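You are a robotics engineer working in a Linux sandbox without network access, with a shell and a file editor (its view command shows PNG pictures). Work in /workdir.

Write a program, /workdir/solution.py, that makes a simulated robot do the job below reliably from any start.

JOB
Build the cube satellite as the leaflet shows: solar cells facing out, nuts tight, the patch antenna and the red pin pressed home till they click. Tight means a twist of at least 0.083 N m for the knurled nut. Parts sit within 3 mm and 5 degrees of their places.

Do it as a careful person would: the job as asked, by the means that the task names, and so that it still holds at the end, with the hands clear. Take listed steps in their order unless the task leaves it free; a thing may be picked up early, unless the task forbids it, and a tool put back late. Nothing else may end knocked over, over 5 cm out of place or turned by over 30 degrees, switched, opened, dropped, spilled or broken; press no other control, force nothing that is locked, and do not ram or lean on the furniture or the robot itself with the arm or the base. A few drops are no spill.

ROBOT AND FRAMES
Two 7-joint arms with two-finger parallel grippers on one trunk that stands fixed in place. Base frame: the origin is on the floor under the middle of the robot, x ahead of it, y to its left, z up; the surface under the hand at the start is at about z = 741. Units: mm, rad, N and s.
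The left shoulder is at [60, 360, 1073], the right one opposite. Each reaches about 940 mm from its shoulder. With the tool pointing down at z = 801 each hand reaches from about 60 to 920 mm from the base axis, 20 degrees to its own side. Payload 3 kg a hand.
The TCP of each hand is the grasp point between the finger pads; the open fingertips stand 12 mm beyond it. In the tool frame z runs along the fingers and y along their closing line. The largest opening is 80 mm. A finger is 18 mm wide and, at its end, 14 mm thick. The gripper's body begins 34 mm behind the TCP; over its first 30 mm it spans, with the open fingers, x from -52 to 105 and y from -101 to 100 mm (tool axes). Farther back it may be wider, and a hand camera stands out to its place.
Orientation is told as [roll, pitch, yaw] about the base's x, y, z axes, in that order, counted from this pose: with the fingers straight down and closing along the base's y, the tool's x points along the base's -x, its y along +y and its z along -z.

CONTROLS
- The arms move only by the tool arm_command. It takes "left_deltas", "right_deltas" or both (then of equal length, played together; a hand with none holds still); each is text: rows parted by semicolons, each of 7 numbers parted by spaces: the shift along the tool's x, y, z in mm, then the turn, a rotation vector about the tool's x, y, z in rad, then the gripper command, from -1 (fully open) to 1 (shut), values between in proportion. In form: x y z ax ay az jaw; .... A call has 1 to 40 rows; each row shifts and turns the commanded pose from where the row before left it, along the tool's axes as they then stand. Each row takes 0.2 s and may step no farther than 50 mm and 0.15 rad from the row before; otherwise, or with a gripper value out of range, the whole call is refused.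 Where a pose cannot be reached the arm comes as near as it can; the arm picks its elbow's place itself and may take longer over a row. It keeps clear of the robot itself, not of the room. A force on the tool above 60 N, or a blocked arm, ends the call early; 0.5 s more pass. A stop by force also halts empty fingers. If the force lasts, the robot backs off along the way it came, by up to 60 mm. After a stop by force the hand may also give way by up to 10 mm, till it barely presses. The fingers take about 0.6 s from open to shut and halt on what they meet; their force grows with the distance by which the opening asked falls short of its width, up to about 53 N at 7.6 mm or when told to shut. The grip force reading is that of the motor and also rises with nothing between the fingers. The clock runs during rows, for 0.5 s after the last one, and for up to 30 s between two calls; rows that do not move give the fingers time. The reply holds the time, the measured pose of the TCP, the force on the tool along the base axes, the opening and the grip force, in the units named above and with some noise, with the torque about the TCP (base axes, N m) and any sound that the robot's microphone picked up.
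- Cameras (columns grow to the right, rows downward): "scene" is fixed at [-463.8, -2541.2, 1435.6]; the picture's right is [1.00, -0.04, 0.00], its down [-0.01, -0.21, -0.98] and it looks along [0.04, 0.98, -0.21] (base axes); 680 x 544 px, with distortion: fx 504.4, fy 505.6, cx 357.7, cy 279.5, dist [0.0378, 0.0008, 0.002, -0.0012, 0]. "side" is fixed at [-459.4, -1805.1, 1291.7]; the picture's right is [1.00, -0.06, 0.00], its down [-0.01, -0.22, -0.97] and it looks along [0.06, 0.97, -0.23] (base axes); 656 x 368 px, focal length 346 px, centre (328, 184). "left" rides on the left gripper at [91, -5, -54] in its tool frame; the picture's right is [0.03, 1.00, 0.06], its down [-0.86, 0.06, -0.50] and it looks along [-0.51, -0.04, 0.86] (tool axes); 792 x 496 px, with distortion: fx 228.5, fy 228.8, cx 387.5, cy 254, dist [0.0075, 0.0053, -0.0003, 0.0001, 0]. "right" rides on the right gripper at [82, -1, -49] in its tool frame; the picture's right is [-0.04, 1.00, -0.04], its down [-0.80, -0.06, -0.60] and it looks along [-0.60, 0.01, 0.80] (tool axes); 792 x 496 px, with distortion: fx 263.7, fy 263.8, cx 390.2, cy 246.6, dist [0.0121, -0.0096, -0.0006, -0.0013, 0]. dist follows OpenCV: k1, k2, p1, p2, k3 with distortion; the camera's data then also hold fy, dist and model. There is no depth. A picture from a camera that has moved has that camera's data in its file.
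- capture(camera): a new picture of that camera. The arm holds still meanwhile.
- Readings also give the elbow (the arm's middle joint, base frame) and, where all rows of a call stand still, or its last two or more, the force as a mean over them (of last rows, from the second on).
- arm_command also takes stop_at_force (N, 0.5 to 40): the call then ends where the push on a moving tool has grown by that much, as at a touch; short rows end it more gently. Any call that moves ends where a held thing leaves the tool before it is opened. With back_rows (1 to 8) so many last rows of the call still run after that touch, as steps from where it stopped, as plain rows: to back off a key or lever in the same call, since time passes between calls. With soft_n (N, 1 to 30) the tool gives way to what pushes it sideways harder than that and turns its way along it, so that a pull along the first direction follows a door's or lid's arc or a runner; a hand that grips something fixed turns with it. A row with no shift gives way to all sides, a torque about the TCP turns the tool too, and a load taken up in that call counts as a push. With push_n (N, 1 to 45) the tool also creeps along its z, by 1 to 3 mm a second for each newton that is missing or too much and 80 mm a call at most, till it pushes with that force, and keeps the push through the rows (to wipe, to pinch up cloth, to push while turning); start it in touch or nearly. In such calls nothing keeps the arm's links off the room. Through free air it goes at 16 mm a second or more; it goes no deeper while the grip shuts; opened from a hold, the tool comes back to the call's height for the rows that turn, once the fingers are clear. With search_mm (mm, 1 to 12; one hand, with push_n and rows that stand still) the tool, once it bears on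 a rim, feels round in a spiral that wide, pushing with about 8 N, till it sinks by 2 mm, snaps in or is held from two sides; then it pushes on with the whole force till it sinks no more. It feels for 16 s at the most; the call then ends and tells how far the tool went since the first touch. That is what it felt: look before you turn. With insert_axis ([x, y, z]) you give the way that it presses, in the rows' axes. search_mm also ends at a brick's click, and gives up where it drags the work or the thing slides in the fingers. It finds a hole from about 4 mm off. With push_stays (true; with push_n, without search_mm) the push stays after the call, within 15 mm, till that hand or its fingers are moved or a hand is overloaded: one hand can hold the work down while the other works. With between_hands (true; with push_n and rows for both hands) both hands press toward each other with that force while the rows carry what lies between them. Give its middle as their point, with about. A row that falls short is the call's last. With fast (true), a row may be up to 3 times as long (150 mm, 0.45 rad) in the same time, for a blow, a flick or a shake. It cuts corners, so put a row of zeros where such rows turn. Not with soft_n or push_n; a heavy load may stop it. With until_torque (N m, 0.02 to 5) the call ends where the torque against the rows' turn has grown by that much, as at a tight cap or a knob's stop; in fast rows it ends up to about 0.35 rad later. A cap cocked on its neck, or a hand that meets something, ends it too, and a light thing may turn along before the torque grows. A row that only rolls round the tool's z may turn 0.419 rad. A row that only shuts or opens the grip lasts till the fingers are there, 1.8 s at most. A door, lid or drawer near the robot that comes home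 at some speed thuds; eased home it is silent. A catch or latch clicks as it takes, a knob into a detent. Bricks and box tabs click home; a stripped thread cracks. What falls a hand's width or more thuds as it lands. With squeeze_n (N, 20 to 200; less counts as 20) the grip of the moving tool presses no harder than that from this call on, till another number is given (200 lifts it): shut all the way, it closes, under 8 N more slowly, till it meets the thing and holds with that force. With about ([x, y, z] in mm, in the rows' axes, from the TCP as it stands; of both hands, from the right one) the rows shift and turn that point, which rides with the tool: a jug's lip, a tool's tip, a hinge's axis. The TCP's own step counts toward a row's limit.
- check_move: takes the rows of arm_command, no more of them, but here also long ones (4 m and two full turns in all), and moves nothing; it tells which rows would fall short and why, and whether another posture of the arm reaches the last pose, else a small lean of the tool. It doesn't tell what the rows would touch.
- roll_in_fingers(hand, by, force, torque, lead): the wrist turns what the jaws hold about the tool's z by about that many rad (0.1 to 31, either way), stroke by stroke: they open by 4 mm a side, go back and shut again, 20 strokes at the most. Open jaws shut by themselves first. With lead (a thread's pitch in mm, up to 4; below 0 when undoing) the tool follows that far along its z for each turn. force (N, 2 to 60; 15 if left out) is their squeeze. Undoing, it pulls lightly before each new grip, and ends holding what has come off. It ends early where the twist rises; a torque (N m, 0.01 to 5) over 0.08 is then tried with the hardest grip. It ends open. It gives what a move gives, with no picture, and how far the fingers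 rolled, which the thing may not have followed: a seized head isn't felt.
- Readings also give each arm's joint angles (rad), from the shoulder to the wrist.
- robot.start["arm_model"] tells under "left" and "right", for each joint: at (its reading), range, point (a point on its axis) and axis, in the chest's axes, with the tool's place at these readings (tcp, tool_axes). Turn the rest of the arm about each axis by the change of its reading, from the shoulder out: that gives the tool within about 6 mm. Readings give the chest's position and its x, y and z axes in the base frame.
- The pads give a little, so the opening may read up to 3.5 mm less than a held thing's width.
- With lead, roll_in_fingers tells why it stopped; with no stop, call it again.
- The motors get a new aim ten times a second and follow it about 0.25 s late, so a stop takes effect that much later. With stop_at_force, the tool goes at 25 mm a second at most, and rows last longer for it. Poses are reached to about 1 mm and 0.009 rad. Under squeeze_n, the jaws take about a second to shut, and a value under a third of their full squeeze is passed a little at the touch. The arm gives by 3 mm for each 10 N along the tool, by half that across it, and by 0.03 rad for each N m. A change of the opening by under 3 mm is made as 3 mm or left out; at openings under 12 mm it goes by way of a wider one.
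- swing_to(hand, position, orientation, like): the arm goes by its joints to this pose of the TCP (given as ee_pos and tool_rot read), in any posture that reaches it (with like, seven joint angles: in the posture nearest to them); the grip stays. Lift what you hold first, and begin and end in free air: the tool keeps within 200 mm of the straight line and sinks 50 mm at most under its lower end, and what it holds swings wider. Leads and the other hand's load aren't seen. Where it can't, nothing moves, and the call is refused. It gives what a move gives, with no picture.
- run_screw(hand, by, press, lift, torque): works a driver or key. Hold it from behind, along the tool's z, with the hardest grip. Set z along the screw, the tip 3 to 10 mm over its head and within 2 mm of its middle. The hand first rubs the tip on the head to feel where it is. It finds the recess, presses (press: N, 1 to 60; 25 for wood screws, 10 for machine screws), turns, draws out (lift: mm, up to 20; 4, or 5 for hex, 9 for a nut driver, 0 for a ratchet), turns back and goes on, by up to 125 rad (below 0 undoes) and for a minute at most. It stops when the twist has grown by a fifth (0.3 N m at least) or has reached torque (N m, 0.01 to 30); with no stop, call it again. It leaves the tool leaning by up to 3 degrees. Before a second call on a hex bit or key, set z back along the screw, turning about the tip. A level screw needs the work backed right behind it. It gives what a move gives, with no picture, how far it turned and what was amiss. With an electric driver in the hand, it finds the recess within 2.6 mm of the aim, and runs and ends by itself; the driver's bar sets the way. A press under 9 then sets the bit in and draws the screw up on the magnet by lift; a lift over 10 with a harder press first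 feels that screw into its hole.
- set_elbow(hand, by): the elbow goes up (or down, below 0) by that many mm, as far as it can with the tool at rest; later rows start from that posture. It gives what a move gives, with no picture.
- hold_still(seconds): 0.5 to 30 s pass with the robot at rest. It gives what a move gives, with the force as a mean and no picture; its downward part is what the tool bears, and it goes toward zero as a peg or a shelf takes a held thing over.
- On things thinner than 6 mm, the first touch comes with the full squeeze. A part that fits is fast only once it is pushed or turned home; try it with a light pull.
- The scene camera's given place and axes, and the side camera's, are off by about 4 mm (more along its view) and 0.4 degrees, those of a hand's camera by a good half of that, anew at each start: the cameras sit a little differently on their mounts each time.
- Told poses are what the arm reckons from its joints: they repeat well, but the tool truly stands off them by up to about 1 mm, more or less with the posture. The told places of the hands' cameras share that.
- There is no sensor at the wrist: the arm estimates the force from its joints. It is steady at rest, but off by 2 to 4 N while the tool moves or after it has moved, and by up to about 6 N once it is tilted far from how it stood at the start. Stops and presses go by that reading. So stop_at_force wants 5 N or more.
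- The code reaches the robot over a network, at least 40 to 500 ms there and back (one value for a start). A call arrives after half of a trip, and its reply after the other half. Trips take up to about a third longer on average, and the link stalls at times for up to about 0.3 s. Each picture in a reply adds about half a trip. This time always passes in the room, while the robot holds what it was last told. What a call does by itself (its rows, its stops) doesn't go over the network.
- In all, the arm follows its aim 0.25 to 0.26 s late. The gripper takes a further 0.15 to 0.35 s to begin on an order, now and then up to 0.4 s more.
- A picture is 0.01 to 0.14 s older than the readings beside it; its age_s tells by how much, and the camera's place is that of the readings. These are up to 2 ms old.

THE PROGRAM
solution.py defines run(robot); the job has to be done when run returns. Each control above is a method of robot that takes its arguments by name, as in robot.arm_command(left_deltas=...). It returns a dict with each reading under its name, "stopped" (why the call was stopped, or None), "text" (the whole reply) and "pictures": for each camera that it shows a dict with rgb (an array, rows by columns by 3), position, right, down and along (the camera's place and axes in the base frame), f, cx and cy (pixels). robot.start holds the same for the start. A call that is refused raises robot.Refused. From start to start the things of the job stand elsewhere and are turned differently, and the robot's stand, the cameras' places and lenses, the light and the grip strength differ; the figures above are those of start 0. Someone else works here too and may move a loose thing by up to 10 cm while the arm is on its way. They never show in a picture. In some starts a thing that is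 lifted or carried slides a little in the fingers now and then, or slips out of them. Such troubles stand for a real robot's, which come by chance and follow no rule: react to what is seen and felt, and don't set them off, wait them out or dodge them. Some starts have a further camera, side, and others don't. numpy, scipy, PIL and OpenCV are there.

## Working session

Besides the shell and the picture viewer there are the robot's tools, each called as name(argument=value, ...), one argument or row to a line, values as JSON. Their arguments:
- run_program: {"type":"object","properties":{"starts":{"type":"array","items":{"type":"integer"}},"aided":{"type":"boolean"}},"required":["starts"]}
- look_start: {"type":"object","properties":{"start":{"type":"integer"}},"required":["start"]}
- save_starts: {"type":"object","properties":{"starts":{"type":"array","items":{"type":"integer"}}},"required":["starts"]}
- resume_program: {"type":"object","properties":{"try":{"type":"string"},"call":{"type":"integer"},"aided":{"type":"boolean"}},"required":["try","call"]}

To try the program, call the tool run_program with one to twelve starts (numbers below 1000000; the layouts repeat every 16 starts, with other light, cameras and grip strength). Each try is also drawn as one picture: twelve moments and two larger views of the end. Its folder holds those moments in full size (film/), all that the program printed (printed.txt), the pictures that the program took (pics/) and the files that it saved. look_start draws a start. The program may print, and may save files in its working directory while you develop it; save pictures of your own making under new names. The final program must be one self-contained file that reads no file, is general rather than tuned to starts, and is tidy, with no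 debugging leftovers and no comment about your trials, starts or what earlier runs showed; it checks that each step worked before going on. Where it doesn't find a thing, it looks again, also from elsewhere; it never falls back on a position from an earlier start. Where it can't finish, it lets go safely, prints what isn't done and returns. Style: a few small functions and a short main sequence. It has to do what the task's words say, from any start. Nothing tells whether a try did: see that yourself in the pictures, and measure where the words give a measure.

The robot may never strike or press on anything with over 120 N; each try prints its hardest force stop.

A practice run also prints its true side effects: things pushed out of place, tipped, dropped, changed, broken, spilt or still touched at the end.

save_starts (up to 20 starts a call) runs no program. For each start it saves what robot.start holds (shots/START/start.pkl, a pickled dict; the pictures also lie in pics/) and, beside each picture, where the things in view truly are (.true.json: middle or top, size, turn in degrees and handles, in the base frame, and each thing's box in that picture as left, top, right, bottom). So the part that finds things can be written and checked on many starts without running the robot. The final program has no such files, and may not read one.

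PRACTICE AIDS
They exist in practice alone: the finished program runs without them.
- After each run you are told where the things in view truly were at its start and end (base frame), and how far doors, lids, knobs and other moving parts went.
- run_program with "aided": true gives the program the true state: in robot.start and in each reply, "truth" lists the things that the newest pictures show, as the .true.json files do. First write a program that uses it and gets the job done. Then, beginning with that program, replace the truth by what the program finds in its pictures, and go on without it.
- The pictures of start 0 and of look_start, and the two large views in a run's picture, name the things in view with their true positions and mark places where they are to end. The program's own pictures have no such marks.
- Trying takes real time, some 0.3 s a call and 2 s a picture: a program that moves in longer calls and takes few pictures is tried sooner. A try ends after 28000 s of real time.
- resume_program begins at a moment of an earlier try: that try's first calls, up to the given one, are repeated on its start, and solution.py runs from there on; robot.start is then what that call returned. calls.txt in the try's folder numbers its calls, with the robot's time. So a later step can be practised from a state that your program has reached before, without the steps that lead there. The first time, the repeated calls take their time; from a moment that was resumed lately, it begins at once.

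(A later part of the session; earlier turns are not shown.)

View /workdir/v/t.png

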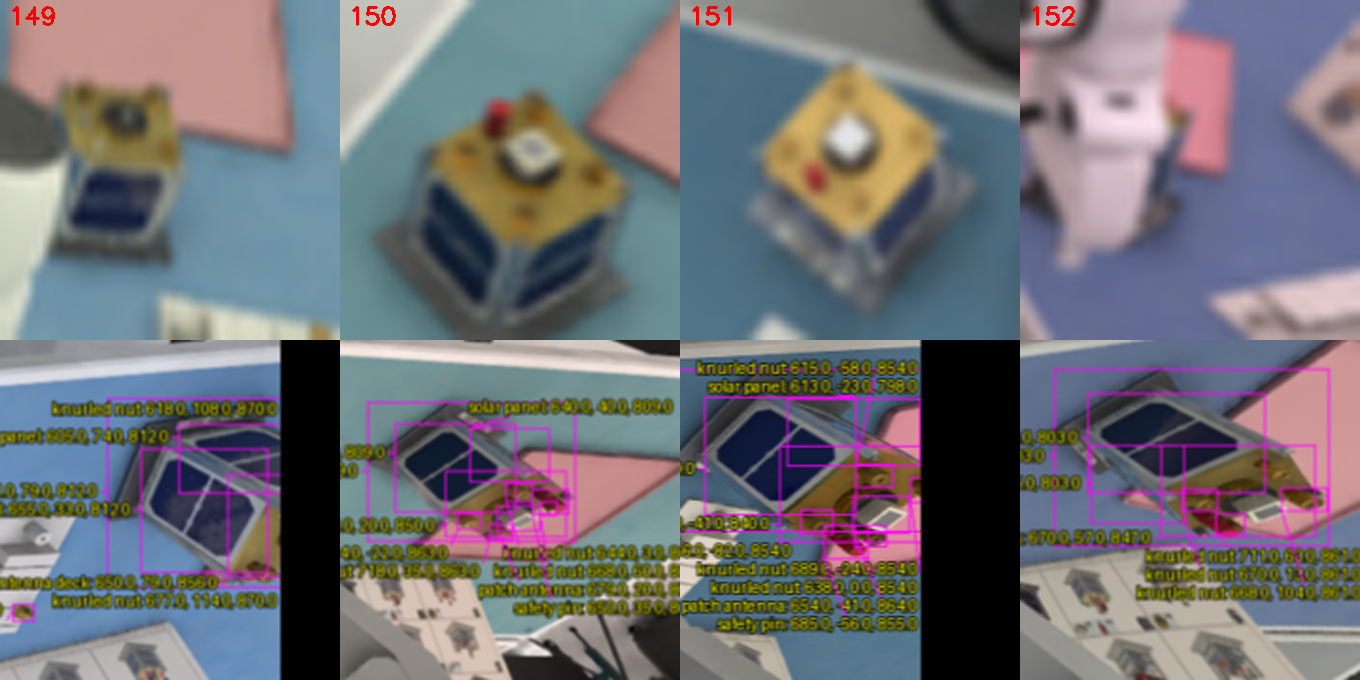

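```bash
cd /workdir && cat src/f_find.py src/g_bench.py && sed -n 1,140p src/h_plan.py
```

```text
# ---------------------------------------------------------------- finding things in views from above

CELL = 2.0
GRID = np.stack(np.meshgrid(np.arange(420, 1060, CELL), np.arange(-680, 680, CELL), [0.0], indexing="ij"), -1)[:, :, 0]


def cells(points):
    """The grid's indices under the points."""
    index = np.rint((points[..., :2] - GRID[0, 0, :2]) / CELL).astype(int)
    return tuple(np.moveaxis(np.clip(index, 0, np.array(GRID.shape[:2]) - 1), -1, 0))


def from_above(view, z):
    """The picture laid on the grid at that height, and how well it shows each cell."""
    uv = view.pixels(GRID + z * Z)
    sight = view.T[:3, 3] - GRID - z * Z
    weight = view.sample(uv, view.clear) * np.maximum(sight[..., 2], 0) ** 3 / norm(sight) ** 5
    return view.sample(uv), (1e5 * weight).astype(np.float32)


def stencil(kind, yaw, scale):
    """The kind's edges and coloured spots from above, to be laid over a grain and a colour map."""
    edges = kind.shape.edges
    edges = edges[(abs(edges[:, 2] - kind.level) < 7.5) & (abs(edges[:, 5]) < 0.7)]
    points = edges[:, :3] + edges[:, 9:] * np.cross(edges[:, 3:6], Z)
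    half = int(scale * norm(points[:, :2]).max() / CELL) + 3
    image = np.zeros((2 * half + 1, 2 * half + 1, 3), np.float32)
    copies = kind.turns[0] // kind.turns[1]
    for k in range(copies):
        R = spin(yaw + 2 * np.pi * k / kind.turns[0])[:2, :2]
        twice = 2 * np.arctan2(*(edges[:, 3:5] @ R.T).T) + np.pi
        for places, values in ((points[:, :2], np.c_[np.cos(twice), np.sin(twice), 0 * twice]), (kind.spots, Z)):
            index = np.rint(scale * places @ R.T / CELL).astype(int) + half
            np.add.at(image, tuple(index.T), values / len(places) / copies)
    return cv2.GaussianBlur(image, (0, 0), 0.5)


def likely_poses(kind, views, floor, scale, number, allowed=True):
    """The poses on the floor, with their scores, in which the kind's outline and colour match best."""
    total, weights = 0, 1e-3
    for view in views:
        image, weight = from_above(view, floor + scale * kind.level)
        total = total + weight[..., None] * np.dstack([grain_of(image), kind.colour(*cv2.split(image))])
        weights = weights + weight[..., None]
    maps = cv2.split((total / weights).astype(np.float32))
    period = 2 * np.pi / kind.turns[0]
    yaws = np.linspace(0, period, int(period * norm(kind.shape.edges[:, :2]).mean() / 3) + 1, endpoint=False)
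    scores = []
    for yaw in yaws:
        a, b, colour = (cv2.filter2D(m, -1, s) for m, s in zip(maps, cv2.split(stencil(kind, yaw, scale))))
        scores.append((a + b) * np.minimum(colour, 0.7) * allowed)
    score, best = np.max(scores, 0), np.argmax(scores, 0)
    peaks = np.argwhere((score == ndimage.maximum_filter(score, 5)) & (score > 0.4 * score.max()) & (score > 0.005))
    found = [(score[i, j], pose(GRID[i, j] + floor * Z, yaws[best[i, j]] * Z)) for i, j in peaks]
    return sorted(found, key=lambda one: -one[0])[:number]


def best_views(views, point, number=3):
    def merit(view):
        sight = view.T[:3, 3] - point
        return view.sees(point + 25 * np.array([X, Y, -X, -Y, 0 * Z])).mean() * sight[2] ** 3 / norm(sight) ** 5
    return sorted(views, key=merit)[-number:]


def is_seen(thing, views, others=()):
    """Whether the thing fits the views together or, since these may disagree by some mm, clearly fits them one by one."""
    alone = (fit(thing, [view], STANDING, NEAR, others).support for view in best_views(views, thing.T[:3, 3]))
    return thing.support > SEEN or np.median([*alone]) > SEEN + 0.1


def colour_share(thing, views, others):
    """How many of the thing's spots show its colour, in the view that shows most."""
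    kind = thing.kind
    points = thing.at(np.c_[kind.spots, np.full(len(kind.spots), kind.level)])
    shares = [kind.colour(*view.sample(view.pixels(points)[None])[0].T)[view.sees(points, others)] for view in views]
    return max(share.sum() / max(len(share), 1) for share in shares)


def panel_in_slot(panel, view, others):
    """The panel as it is seen to stand along its slot, to lean and to face."""
    tries = []
    for x, lean in product(np.arange(-42, 43, 1.5), (-0.025, 0, 0.025)):
        one = replace(panel, T=panel.T @ shift(x) @ spin(lean, X))
        face = view.sample(view.pixels(one.at(lattice((-20, 0, 20), [0], (60, 70, 80))))[None])[0]
        one.T = one.T @ QUARTERS[2 * int(PANEL.colour(*face.T).mean() > 0.5)]
        tries.append(fit(one, [view], (2, 0.5, 0.3, 0.02, 1e-4, 0.01, 1e-5), NEAR, others, panel.T[:3, :3]))
    return best_of(tries)


def footprint(things, margin):
    mask = np.zeros(GRID.shape[:2], np.uint8)
    for thing in things:
        corners = cells(thing.at(thing.shape.corners))
        cv2.fillConvexPoly(mask, cv2.convexHull(np.int32(corners).T[:, ::-1].copy()), 1)
    return distance_to(mask) <= margin


def distance_to(mask):
    return CELL * cv2.distanceTransform((mask == 0).astype(np.uint8), cv2.DIST_L2, 5).clip(0, 1e3)


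def bare_mat(views, table):
    """The cells in which the table's blue mat is seen, and the cells of the whole mat."""
    seen, weights = 0, 1e-3
    for view in views:
        image, weight = from_above(view, table)
        light = image.sum(2) + 1
        hue = image / light[..., None]
        bluish = (weight > 0.1 * weight.max()) & (hue[..., 2] > 1.15 * hue[..., 0])
        if bluish.sum() > 2000:
            mat = np.median(hue[bluish], 0)
            alike = (norm(hue - mat) < 0.5 * norm(mat - 1 / 3)) & (light > 0.55 * np.median(light[bluish]))
            seen, weights = seen + weight * alike, weights + weight
    bare = ndimage.binary_opening(seen / weights > 0.2, iterations=2)
    labels, _ = ndimage.label(bare)
    bare &= np.bincount(labels.ravel())[labels] > 3000
    outline = cv2.convexHull(np.int32(np.argwhere(bare)[:, ::-1]))
    return bare, cv2.fillConvexPoly(np.zeros(bare.shape, np.uint8), outline, 1) > 0


# ---------------------------------------------------------------- what is known of the table and the things on it

SLACK = 4.0
LOOSE_KINDS = (RACK, DECK, RADIO, BATTERY, COMPUTER, PATCH, NUT, SPACER, PIN)


@dataclass
class Bench:
    """used: the parts that are built in, in the frame's nominal axes. missed: the tool's poses in grips that failed.

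    bare, mat, ground: maps on the grid.
    """
    table: float = 755.0
    frame: Thing = None
    loose: list = field(default_factory=list)
    used: list = field(default_factory=list)
    missed: list = field(default_factory=list)
    bare: np.ndarray = None
    mat: np.ndarray = None
    ground: np.ndarray = 0.0
    rack_home: np.ndarray = None
    slack: float = 0.0

    @property
    def scale(self):
        return self.frame.scale

    @property
    def rack(self):
        if not self.all_of(RACK):
            raise Trouble("the rack is not to be seen")
        return self.all_of(RACK)[0]

    def draft(self):
        """A copy to plan with, which allows for the frame and the rack ending a little off their planned places."""
        return replace(self, frame=replace(self.frame), loose=[*map(replace, self.loose)], used=[*self.used], slack=SLACK)

    def things(self, *without):
        return [thing for thing in (self.frame, *self.loose) if thing not in without]

    def all_of(self, kind):
        return [thing for thing in self.loose if thing.kind.name == kind.name]

    def built_in(self, kind):
        return sum(part.kind.name == kind.name for part in self.used)

    def missing(self, kind):
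        return kind.count - len(self.all_of(kind)) - self.built_in(kind)

    def distrust(self, tools):
        """The cost of gripping again where that has failed: small after once, infinite after twice."""
        times = sum((norm((tools - T)[:, :3, 3]) < 8) & (abs(tools - T)[:, :3, :3].max((1, 2)) < 0.35) for T in self.missed)
        return np.where(times < 2, 4 * times, np.inf)

    def single_out_panel(self):
        """Makes the foremost panel in the rack a thing of its own."""
        slot, self.rack.shape = SLOTS[self.built_in(PANEL)], rack_shape(self.built_in(PANEL) + 1)
        self.loose.append(Thing(PANEL.shape, self.rack.T @ shift(*self.scale * slot[:3, 3]), self.scale, PANEL))

    def build_in(self, part, seat):
        self.loose.remove(part)
        self.used.append(replace(part, T=seat))
        self.frame.shape = Shape().join(self.frame.shape).join(part.shape, seat, edges=part.kind not in (PANEL, NUT, PIN))

    def find_frame(self, views):
        """Finds the empty frame, whose size and foot give the kit's scale and the table's height."""
        poses = [found for z in range(729, 754, 6) for found in likely_poses(FRAME, views, z, 0.96, 2)]
        tries = []
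        for _, T in sorted(poses, key=lambda one: -one[0])[:4]:
            near = best_views(views, T[:3, 3])
            for scale in (0.92, 0.96, 1.0):
                tries.append(fit(Thing(frame_shape(), T, scale, FRAME), near, (5, 5, 5, 1e-4, 1e-4, 0.1, 0.02)))
        best = best_of(tries)
        near = best_views(views, best.T[:3, 3])
        tries = [fit(replace(best, T=best.T @ turn), near, (5, 5, 5, 1e-4, 1e-4, 0.1, 0.02)) for turn in QUARTERS]
        self.frame = best_of(tries)
        self.table = self.frame.T[2, 3]
        return self.frame.support > SEEN

    def find_frame_again(self, views):
        """Finds the frame by its foot or, once that is on, by the deck."""
        mark = next((part for part in self.used if part.kind is DECK), Thing(None, np.eye(4), kind=FRAME))
        height, frame = self.scale * mark.T[2, 3], self.frame
        poses = likely_poses(mark.kind, views, self.table + height, self.scale, 3, self.mat)
        tries = [fit(replace(frame, T=T), best_views(views, T[:3, 3]))
                 for T in [frame.T, *(shift(z=-height) @ T @ turn for _, T in poses for turn in QUARTERS)]]
        best = max(tries, key=lambda one: one.support - 0.02 * abs(yaw_of(inv(frame.T) @ one.T)))
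        if is_seen(best, views):
            frame.T = best.T

    def find_loose(self, views, kept=()):
        former, self.loose = self.loose, [*kept]
        self.bare, self.mat = bare_mat(views, self.table)
        for kind in LOOSE_KINDS:
            self.find(kind, views, former)

    def map_trays(self):
        """Wide things that hide the mat are trays with a floor and a rim if parts lie on them, else rise like the leaflet."""
        standing = footprint([thing for thing in self.things() if thing.T[2, 3] < self.table + 2], 4)
        inside = distance_to(self.bare | standing | ~self.mat)
        wide, _ = ndimage.label((distance_to(inside > 68) < 100) & (inside > 0))
        trays = np.isin(wide, [wide[cells(thing.T[:3, 3])] for thing in self.loose])
        self.ground = (wide > 0) * np.where(trays, np.where(inside < 9, 11, 4), 5 + 1.5 * inside)

    def place_of(self, seat):
        """A pose that is given in the frame's nominal axes, in the base's."""
        return self.frame.T @ pose(self.scale * seat[:3, 3], turn_of(seat))

    def seat_at(self, place):
        seat = inv(self.frame.T) @ place
        return pose(seat[:3, 3] / self.scale, turn_of(seat))

    def room_under(self, points, things, aimed_at=None):
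        """By how much the points could sink before one of them touches something."""
        room = (points[:, 2] - self.table - self.ground[cells(points)]).min()
        for thing in things:
            low, high = thing.shape.boxes.transpose(1, 2, 0)
            near = points[points[:, 2] < thing.T[2, 3] + high[2].max() + room]
            margin = 1.5 + self.slack * (thing.kind in (FRAME, RACK) and thing is not aimed_at)
            near = near[np.hypot(*(near[:, :2] - thing.T[:2, 3]).T) < thing.shape.radius + 2 * margin]
            if len(near):
                x, y, z = thing.local(near).T[..., None]
                over = (x > low[0] - margin) & (x < high[0] + margin) & (y > low[1] - margin) & (y < high[1] + margin)
                room = np.min(thing.scale * (z - high[2])[over], initial=room)
        return room

    def floor_under(self, thing):
        around = footprint([thing], 10) & ~footprint([thing], 3)
        return self.table + 4 * (self.bare[around].mean() < 0.3)

    def sightings(self, kind, views, former):
        """Things of the kind, each with its merit, where the views suggest one or one lay before."""
        near_mat = distance_to(self.mat) <= 60 * (kind.name in (NUT.name, PIN.name))
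        allowed = near_mat & (GRID[..., 0] < 1000) & (self.ground < 12) & ~footprint(self.things(), 2)
        poses = likely_poses(kind, views, self.table + 2, self.scale, 2 * self.missing(kind) + 2, allowed)
        poses += [(1.25 * best, thing.T) for best, _ in poses[:1] for thing in former if thing.kind is kind and thing.support]
        shape = rack_shape(self.built_in(PANEL)) if kind is RACK else kind.shape
        for score, T in poses:
            T = shift(z=self.floor_under(Thing(shape, T, self.scale)) - T[2, 3]) @ T
            for k in range(kind.turns[0] // kind.turns[1]):
                thing = Thing(shape, T @ spin(2 * np.pi * k / kind.turns[0]), self.scale, kind)
                thing = fit(thing, best_views(views, T[:3, 3]), reaches=FAR[1:], others=self.things())
                yield score * thing.support, thing

    def find(self, kind, views, former):
        """Adds the things of the kind, standing or fallen, that the views show and that are not known yet."""
        kinds = [one for one in (kind, *FALLEN) if one.name == kind.name and self.missing(kind)]
        seen = sorted((seen for one in kinds for seen in self.sightings(one, views, former)), key=lambda seen: -seen[0])
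        for _, first in seen:
            rivals = [thing for _, thing in seen if thing.kind is not first.kind and norm((thing.T - first.T)[:2, 3]) < 8]
            thing = best_of([first, *rivals])
            known = self.things()
            if (self.missing(kind) and not footprint(known, 2)[cells(thing.T[:3, 3])]
                    and colour_share(thing, views, known) > 0.4 and is_seen(thing, views, known)):
                self.loose.append(thing)


# ---------------------------------------------------------------- the leaflet's steps, and how to take the parts

@dataclass(eq=False)
class Step:
    """seats: equally good end poses in the frame's axes. entry: how far above them the part first meets its guide.

    bite: how far it has to be led on from there before it may be let go. widest: wider grips hold the part askew.
    """
    kind: Kind
    seats: list
    entry: float
    bite: float = 11.0
    widest: float = np.inf


def threaded(kind, z, x=0.0, y=0.0, bite=11.0):
    turns = min(kind.turns[1], 12)
    return Step(kind, [shift(x, y, z) @ spin(2 * np.pi * k / turns) for k in range(turns)], ROD_TIP - z, bite)


def storey(board, z):
    return [threaded(board, z), threaded(SPACER, z + 1.6, -33, 0), threaded(SPACER, z + 1.6, 33, 4)]


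STACK = [*storey(BATTERY, 22), *storey(COMPUTER, 51.6), threaded(RADIO, 81.2)]
WALLS = 4 * [Step(PANEL, [turn @ shift(0, -47.1, 16.1) for turn in QUARTERS], RAIL_TOP - 16.1)]
TOP = [threaded(DECK, 83.6), *(threaded(NUT, 114, x, y, 4) for x, y in RODS),
       Step(PIN, [shift(0, -36, 124.5) @ spin(2 * yaw) @ spin(np.pi / 2, Y) @ shift(z=-7) for yaw in ROUND], 17, 8.5),
       Step(PATCH, [shift(z=126.3) @ turn for turn in QUARTERS], 5.4, 3, 27)]
STEPS = STACK + WALLS + TOP
GAP = 4.0


@dataclass
class Grip:
    """tool: the tool's pose in the part's axes. goal: the part's pose at the end."""
    arm: Arm
    part: Thing
    tool: np.ndarray
    width: float
    goal: np.ndarray
    cost: float

    @property
    def opening(self):
        return min(max(self.width + 2 * GAP, 12.5), 80)

    def skin(self, T):
        return self.arm.skin(T @ self.tool, self.opening)


@lru_cache
def holds(kind, scale):
    """The tool's poses in the axes of such a part, with the widths there and how awkward they are."""
    found = []
    for (x, y, tips, yaw, width), half, lean in product(kind.grips, (0, np.pi), np.radians(range(-45, 46, 9))):
        place = scale * np.array([x, y, tips]) + (12 * np.cos(lean) + 9 * abs(np.sin(lean))) * Z
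        found.append((shift(*place) @ spin(yaw + half) @ spin(lean, Y) @ DOWN, scale * width,
                      10 * abs(lean) + np.hypot(x, y) / 10 + (tips - kind.grips[0][2]) / 4 + abs(width - kind.grips[0][4]) / 20))
    return [np.array(column) for column in zip(*found)]


def grips(bench, arms, part, goals):
    """The ways within reach to take the part and bring it to one of the goals, the easiest first."""
    tools, widths, awkward = holds(SATELLITE if part.kind is FRAME and bench.built_in(NUT) else part.kind, part.scale)
    found = []
    for arm, goal in product(arms, goals):
        starts, ends = part.T @ tools, goal @ tools
        cost = (awkward + arm.strain(starts, bench.slack) + arm.strain(ends, bench.slack) + 10 * (1 + ends[:, 2, 2])
                + arm.wrist(starts)[0] / 1000 + bench.distrust(starts))
        bendable = np.minimum(arm.wrist(starts)[2], arm.wrist(ends)[2]) > bench.slack / 100 - 0.4
        found += [Grip(arm, part, tools[i], widths[i], goal, cost[i])
                  for i in np.flatnonzero(np.isfinite(cost) & bendable & (ends[:, 2, 2] < -0.69))]
    return sorted(found, key=lambda grip: grip.cost)


def roomy_grips(bench, arms, part, goals, lift=0.0, widest=np.inf):
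    """The grips with no rim between the fingers, and with room for the hand at the part and that far above the goal."""
    others = bench.things(part)
    for grip in grips(bench, arms, part, goals):
        if (grip.width < part.scale * widest
                and bench.room_under(apply(part.T @ grip.tool, hand_skin(grip.width - 10)), []) > 0.5
                and bench.room_under(grip.skin(part.T), [part, *others], part) > 0.5
                and bench.room_under(grip.skin(grip.goal), others, bench.frame if lift else None) > -lift):
            yield grip


def grip_for(bench, arms, step, parts=None):
    """The easiest grip by which the step can be done, or None."""
    seats = [seat for seat in step.seats if all(norm((seat - part.T)[:3, 3]) > 1 for part in bench.used)]
    lift = bench.scale * step.entry - step.bite - 4
    choices = [next(roomy_grips(bench, arms, part, [bench.place_of(seat @ inv(part.kind.fall)) for seat in seats],
                                lift, step.widest), None) for part in parts or bench.all_of(step.kind)]
    return min(filter(None, choices), key=lambda grip: grip.cost, default=None)


# ---------------------------------------------------------------- bringing things within reach

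@contextmanager
def imagined(thing, T):
    thing.T, real = T, thing.T
    try:
        yield
    finally:
        thing.T = real


def soles(thing, poses):
    """For each of the poses, points that cover the thing's underside."""
    corners = thing.scale * thing.shape.corners
    sole = lattice(*np.linspace(corners.min(0), corners.max(0), 15).T[:2], [0])
    return sole @ poses[:, :3, :3].transpose(0, 2, 1) + poses[:, None, :3, 3]


def effort(thing, poses):
    return norm(soles(thing, poses) - soles(thing, thing.T[None])).mean(1)


def shoulder_distances(arms, poses):
    return np.array([norm(poses[:, :2, 3] - arm.shoulder[:2]) for arm in arms])


def poses_on_mat(bench, thing, turns, pitch):
    """Poses of the thing all over the mat, turned from its own by these angles."""
    places = GRID[::pitch, ::pitch][bench.mat[::pitch, ::pitch]] + bench.table * Z
    poses = np.tile([spin(yaw_of(thing.T) + turn) for turn in np.radians(turns)], (len(places), 1, 1, 1))
    poses[..., :3, 3] = places[:, None]
    return poses.reshape(-1, 4, 4)


def free_poses(bench, arms, thing, blocked=False):
    """Poses within reach to put the thing down in, the roomy and near ones first."""
    poses = poses_on_mat(bench, thing, (-30, 0, 30) if thing.kind in (FRAME, RACK) else range(-180, 180, 45), 25)
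    poses = poses[(shoulder_distances(arms, poses).min(0) < 840) & (abs(poses[:, 1, 3]) < 590)]
    free = distance_to(footprint(bench.things(thing), 0) | (bench.ground > 0) | ~bench.mat | blocked)
    room = free[cells(soles(thing, poses))].min(1)
    cost = effort(thing, poses) + 4 * np.maximum(90 - room, 0) + 3 * np.maximum(shoulder_distances(arms, poses).min(0) - 740, 0)
    return poses[room > 10][cost[room > 10].argsort()][:500]
```

```bash
cd /workdir && cp -r src src_057 && sed -n 140,330p src/h_plan.py; cat pc.py; grep -n "^def \|^class " dev.py; sed -n '/def fake_arms/,/^def /p' dev.py; ls runs/058_start149/pics/*.png | sed 's/.*\///; s/.png//' | sort -n | tr '\n' ' ' | awk '{for(i=1;i<=22;i++)printf "%s ",$i; print "..."; for(i=NF-44;i<=NF;i++)printf "%s ",$i}'; cat runs/058_start149/pics/978_right.json
```

```text
    return poses[room > 10][cost[room > 10].argsort()][:500]


def clearance(bench, grip):
    """How much room there is under the hand and the part on the level way to the goal."""
    way = between(grip.part.T, grip.goal, 13)
    if not all(np.isfinite(grip.arm.strain(T @ grip.tool)) for T in way):
        return -np.inf
    swept = np.vstack(soles(grip.part, way))
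    points = [swept[~footprint([grip.part], 4)[cells(swept)]], *map(grip.skin, way)]
    return bench.room_under(np.vstack(points), bench.things(grip.part))


def can_take(bench, arms, thing):
    return any(roomy_grips(bench, arms, thing, [thing.T]))


def must_slide(bench, thing):
    """The rack and the half-built frame would tilt in the fingers if they were lifted."""
    return thing.kind is RACK or (thing.kind is FRAME and len(bench.used) > 0 and bench.built_in(NUT) < NUT.count)


def grip_to(bench, arms, thing, goal):
    """The grip by which the thing can be slid or carried to the goal, or None."""
    least = -1 if must_slide(bench, thing) else -np.inf
    return next((grip for grip in roomy_grips(bench, arms, thing, [goal]) if clearance(bench, grip) > least), None)


def carry_to(bench, arms, thing, poses, useful=lambda: True):
    """The grip that brings the thing to the first of the poses in which it is useful."""
    for T in poses if can_take(bench, arms, thing) else []:
        with imagined(thing, T):
            if not useful() or (footprint([thing], 3) & footprint(bench.things(thing), 0)).any():
                continue
        if grip := grip_to(bench, arms, thing, T):
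            return grip
    raise Trouble(f"there is no way to bring the {thing.kind.name} to a better place")


def make_room(bench, arms, part, lane):
    """The grip that moves the frame or the rack, whichever keeps the hands from the part."""
    def useful():
        return can_take(replace(bench, slack=SLACK), arms, part)

    with imagined(bench.frame, np.eye(4)):
        thing, blocked = (bench.frame, lane) if useful() else (bench.rack, False)
    return carry_to(bench, arms, thing, free_poses(bench, arms, thing, blocked), useful)


def readying(bench, arms, step):
    """Yields the grips, if any are needed, that make a part for the step lie so that it can be taken as the step needs."""
    if grip_for(bench, arms, step):
        return
    if step.kind is PANEL or not bench.all_of(step.kind):
        raise Trouble(f"there is no {step.kind.name} to be taken")
    part, lane = bench.all_of(step.kind)[0], lane_to(bench.rack, bench.rack_home)
    if not can_take(bench, arms, part):
        yield make_room(bench, arms, part, lane)
    poses = free_poses(bench, arms, part, lane)
    if part.kind is UPTURNED_NUT:
        yield carry_to(bench, arms, part, [T @ pose(16 * Z, 1.1 * Y) @ turn for T in poses[:150] for turn in QUARTERS])
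    elif not grip_for(bench, arms, step):
        yield carry_to(bench, arms, part, poses, lambda: grip_for(bench, arms, step, [part]))


def lane_to(rack, goal):
    return footprint([replace(rack, T=T) for T in between(rack.T, goal, 13)], 0)


def rack_goals(bench, arms):
    """Poses to which the rack can be slid so that its panels are in reach."""
    rack, goals = bench.rack, []
    free = distance_to((bench.ground > 0) | ~bench.mat) + 10 * footprint([rack], 2)
    poses = np.concatenate([[rack.T], poses_on_mat(bench, rack, range(-72, 73, 12), 7)])
    for slot in SLOTS[bench.built_in(PANEL):]:
        far = shoulder_distances(arms, poses @ shift(*rack.scale * slot[:3, 3])).min(0)
        poses = poses[far < np.where(effort(rack, poses) > 0, 778, 788)]
    for T in poses[effort(rack, poses).argsort()]:
        way = between(rack.T, T, 13)
        if free[cells(soles(rack, way))].min() > 6 and all(effort(replace(rack, T=T), old[None]) > 25 for old in goals):
            goals.append(T)
            if len(goals) == 60:
                break
    return goals


def arrangements(bench, arms):
    """Stands for the frame that both arms reach, each with a goal for the rack; the likely best first."""
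    frame, rack = bench.frame, bench.rack
    stands = np.concatenate([[frame.T], poses_on_mat(bench, frame, range(-45, 45, 15), 5)])
    stands = stands[shoulder_distances(arms, stands).max(0) < 780]
    under, moved = cells(soles(frame, stands)), effort(frame, stands)
    parts = distance_to(footprint(bench.things(frame, rack), 0))
    base = (np.maximum(shoulder_distances(arms, stands).max(0) - 725, 0) ** 2 / 100 + 0.01 * moved + 6 * (moved > 0)
            + 0.05 * np.maximum(90 - parts[under].min(1), 0))
    plans = []
    for T in rack_goals(bench, arms):
        lane = lane_to(rack, T)
        room = distance_to(lane | (bench.ground > 0) | ~bench.mat)[under].min(1)
        cost = base + 150 / (room + 0.1) + 0.03 * effort(rack, T[None]) + 8 * (np.minimum(parts[under].min(1), parts[lane].min()) < 10)
        for _ in range(4):
            stand = stands[cost.argmin()]
            repeats = sum(norm((stand - plan[1])[:3, 3]) < 30 for plan in plans)
            plans.append((cost.min() + repeats, stand, T))
            cost[norm((stands - stand)[:, :3, 3]) < 45] = np.inf
    return sorted(plans, key=lambda plan: plan[0])


def rearranging(bench, arms, stand, goal):
    """Yields the grips, one after the other, that bring the frame to the stand and the rack to its goal."""
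    frame, rack, wary = bench.frame, bench.rack, replace(bench, slack=SLACK)
    lane = lane_to(rack, goal)
    needed = lane | footprint([replace(frame, T=stand)], 0)

    def handy(frame_at=stand, rack_at=goal):
        early = any(step.kind is part.kind for step in STACK)
        with imagined(frame, frame_at), imagined(rack, rack_at if early else rack.T):
            return can_take(wary, arms, part)

    def frame_aside(useful):
        return carry_to(bench, arms, frame, [stand, *free_poses(bench, arms, frame, lane)], useful)

    for part in bench.things(frame, rack):
        if (footprint([part], 10) & needed).any() or (not handy() and handy(np.eye(4), rack.T)):
            if not handy(frame.T, rack.T):
                yield frame_aside(lambda: can_take(wary, arms, part))
            yield carry_to(bench, arms, part, free_poses(bench, arms, part, needed), handy)
    for tolerance in 1, 5, 8:
        if effort(rack, goal[None]) > tolerance:
            if (footprint([frame], 3) & lane).any() or not grip_to(bench, arms, rack, goal):
                yield frame_aside(lambda: grip_to(wary, arms, rack, goal))
            yield grip_to(bench, arms, rack, goal)
    if effort(frame, stand[None]) > 6:
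        yield carry_to(bench, arms, frame, [stand])


def rack_is_away(bench):
    return bench.rack_home is not None and all(effort(rack, bench.rack_home[None]) > 15 for rack in bench.all_of(RACK))


def tidying(bench, arms):
    """Yields the grips that bring the emptied rack back: at once if its way is free, else after the last step."""
    emptied, last = (len(bench.used) == len(steps) for steps in (STACK + WALLS, STEPS))
    if rack_is_away(bench) and (last or (emptied and grip_to(bench, arms, bench.rack, bench.rack_home))):
        yield from rearranging(bench, arms, bench.frame.T, bench.rack_home)


def rehearse(bench, arms, stand, goal):
    """How hard the rest of the job would be with this arrangement."""
    bench, cost = bench.draft(), 0.0
    for nut in bench.all_of(NUT):
        nut.kind = NUT
    try:
        for grip in rearranging(bench, arms, stand, goal):
            far = effort(grip.part, grip.goal[None])[0] / 100 - clearance(bench, grip) / 5
            grip.part.T, cost = grip.goal, cost + 3 + far * (grip.part.kind is FRAME)
        for step in STEPS[len(bench.used):]:
            if step.kind is PANEL:
                bench.single_out_panel()
            for grip in readying(bench, arms, step):
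                grip.part.T, cost = grip.goal, cost + 3 + grip.cost
            grip = grip_for(bench, arms, step)
            bench.build_in(grip.part, bench.seat_at(grip.goal))
            cost += grip.cost
            for grip in tidying(bench, arms):
                grip.part.T, cost = grip.goal, cost + 20 * (grip.part is not bench.rack)
    except Trouble:
        return 1e4 - 100 * len(bench.used)
    return cost


def best_arrangement(bench, arms):
    plans, costs = arrangements(bench, arms)[:30], []
    for cost, *plan in plans:
        if sum(one < 1e3 for one in costs) == 10 or cost + 3 * (len(STEPS) - len(bench.used)) > min(costs, default=np.inf):
            break
        costs.append(cost + rehearse(bench, arms, *plan))
    if not costs:
        raise Trouble("there is no room for the frame and the rack within reach")
    return plans[np.argmin(costs)][1:]
# pc.py RUN cols x y z r picnums : crops of clean-run pictures around a point
import sys,cv2,numpy as np,glob,json
from dev import View
d=glob.glob(f'/workdir/runs/{sys.argv[1]}*')[0]; cols=int(sys.argv[2]); p=np.array([*map(float,sys.argv[3:6])]); r=float(sys.argv[6]); ims=[]; n=1320//cols
for a in sys.argv[7:]:
    f=glob.glob(f'{d}/pics/{int(a):03d}_[lr]*.png')[0]; im=cv2.imread(f); j=json.load(open(f[:-3]+'json')); v=View({**j,'rgb':im},np.eye(4))
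    u=v.pixels(p[None])[0]; h=r*j['f']/((p-v.T[:3,3])@v.T[:3,2])
    M=np.array([[-2*h/n,0,u[0]+h],[0,-2*h/n,u[1]+h]]); c=cv2.warpAffine(im,M,(n,n),flags=cv2.WARP_INVERSE_MAP|cv2.INTER_CUBIC)
    cv2.putText(c,a,(8,24),0,.8,(0,0,255),2); ims.append(c)
while len(ims)%cols: ims.append(0*ims[0])
cv2.imwrite('/workdir/v/t.png',np.vstack([np.hstack(ims[i:i+cols]) for i in range(0,len(ims),cols)]))
5:def told_tool(r,side):
7:def mount_of(start,side):
9:def mkview(f,lens,mount,opening=80):
11:def overlay(v,things,z=3,size=None,marks=True):
25:def ortho(v,T,xs,ys,z,res,gridmm=10):
34:def load(n):
42:def tpose(t): return shift(*t['centre'][:2],t['foot_top_z'][0])@spin(np.radians(t['yaw']))
44:def pack(t): return dict(kind=FALLEN.index(t.kind) if t.kind in FALLEN else t.kind.name if t.kind else None,T=t.T.copy(),scale=t.scale,support=t.support,shape=None if t.kind and t.shape is t.kind.shape else(t.shape.edges,t.shape.boxes))
45:def unpack(d):
50:def fake_arms():
55:def cached_bench(n):
57:def runlog(prefix):
64:def crop(v,point,r,size=380):
67:def fk(side,q,n=0):
72:def state(run,label):
78:def why(B,A,st,p,n=10):
83:def mark(v,pt,r,pts,size=380):
87:def survey_of(s):
def fake_arms():
    out=[]
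    for side,sg in(('left',1),('right',-1)):
        a=Arm.__new__(Arm); a.side,a.sign,a.shoulder=side,sg,np.array([60,360.*sg,1073]); out.append(a)
    return out
def cached_bench(n):
000_left 000_right 000_scene 000_side 003_left 006_left 010_right 012_right 015_right 017_right 020_right 022_right 025_right 029_left 031_left 034_left 036_left 039_left 043_right 055_right 057_right 067_right ...
877_right 879_right 881_right 885_right 891_right 893_right 895_right 897_right 899_right 904_right 915_right 942_right 946_right 974_right 978_right 1005_right 1008_right 1012_left 1014_left 1017_right 1019_right 1023_left 1025_left 1028_right 1030_right 1033_left 1035_left 1038_right 1040_right 1043_left 1045_left 1048_right 1051_right 1054_left 1056_left 1059_right 1061_right 1064_left 1066_left 1069_right 1071_right 1075_left 1077_left 1080_right 1082_right {"position": [704.6, 101.8, 972.7], "right": [-0.0924, -0.9939, 0.0596], "down": [-0.8556, 0.1099, 0.5058], "along": [-0.5093, -0.0043, -0.8606], "f": 296.8, "cx": 386.0, "cy": 252.3, "fy": 297.1, "dist": [0.0456, -0.0232, 0.0016, -0.0007, 0], "model": "radial", "age_s": 0.031}
```

save_starts(
  starts=[149],
)

```text
shots/149: start.pkl, pics/000_scene.true.json, pics/000_right.true.json, pics/000_left.true.json, pics/000_side.true.json
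```

```bash
cd /workdir && export OMP_NUM_THREADS=1 && ls runs/058_start149/pics/*.png | sed 's/.*\///; s/.png//' | sort -n | tail -32 | tr '\n' ' '; python3 pc.py 058_start149 4 832 -62 781 60 1019 1014 1030 1082; sed -n 1,12p dev.py
```

```text
974_right 978_right 1005_right 1008_right 1012_left 1014_left 1017_right 1019_right 1023_left 1025_left 1028_right 1030_right 1033_left 1035_left 1038_right 1040_right 1043_left 1045_left 1048_right 1051_right 1054_left 1056_left 1059_right 1061_right 1064_left 1066_left 1069_right 1071_right 1075_left 1077_left 1080_right 1082_right import glob,pickle,json,sys,os
for _f in sorted(glob.glob('/workdir/src/*.py')): exec(compile(open(_f).read(),_f,'exec'))
np.set_printoptions(suppress=True,precision=3,linewidth=200)
from vis0 import loadp,save,grid
def told_tool(r,side):
    T=shift(*r[side+'_ee_pos']); T[:3,:3]=Rotation.from_euler('xyz',r[side+'_tool_rot']).as_matrix(); return T@DOWN
def mount_of(start,side):
    return inv(told_tool(start,side))@View(start['pictures'][side],np.eye(4)).told
def mkview(f,lens,mount,opening=80):
    v=View(loadp(f),lens); v.others=[Thing(hand_shape(opening),v.told@inv(mount))]; return v
def overlay(v,things,z=3,size=None,marks=True):
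    uvs=[v.outline(t,[o for o in things if o is not t]) for t in things]
```

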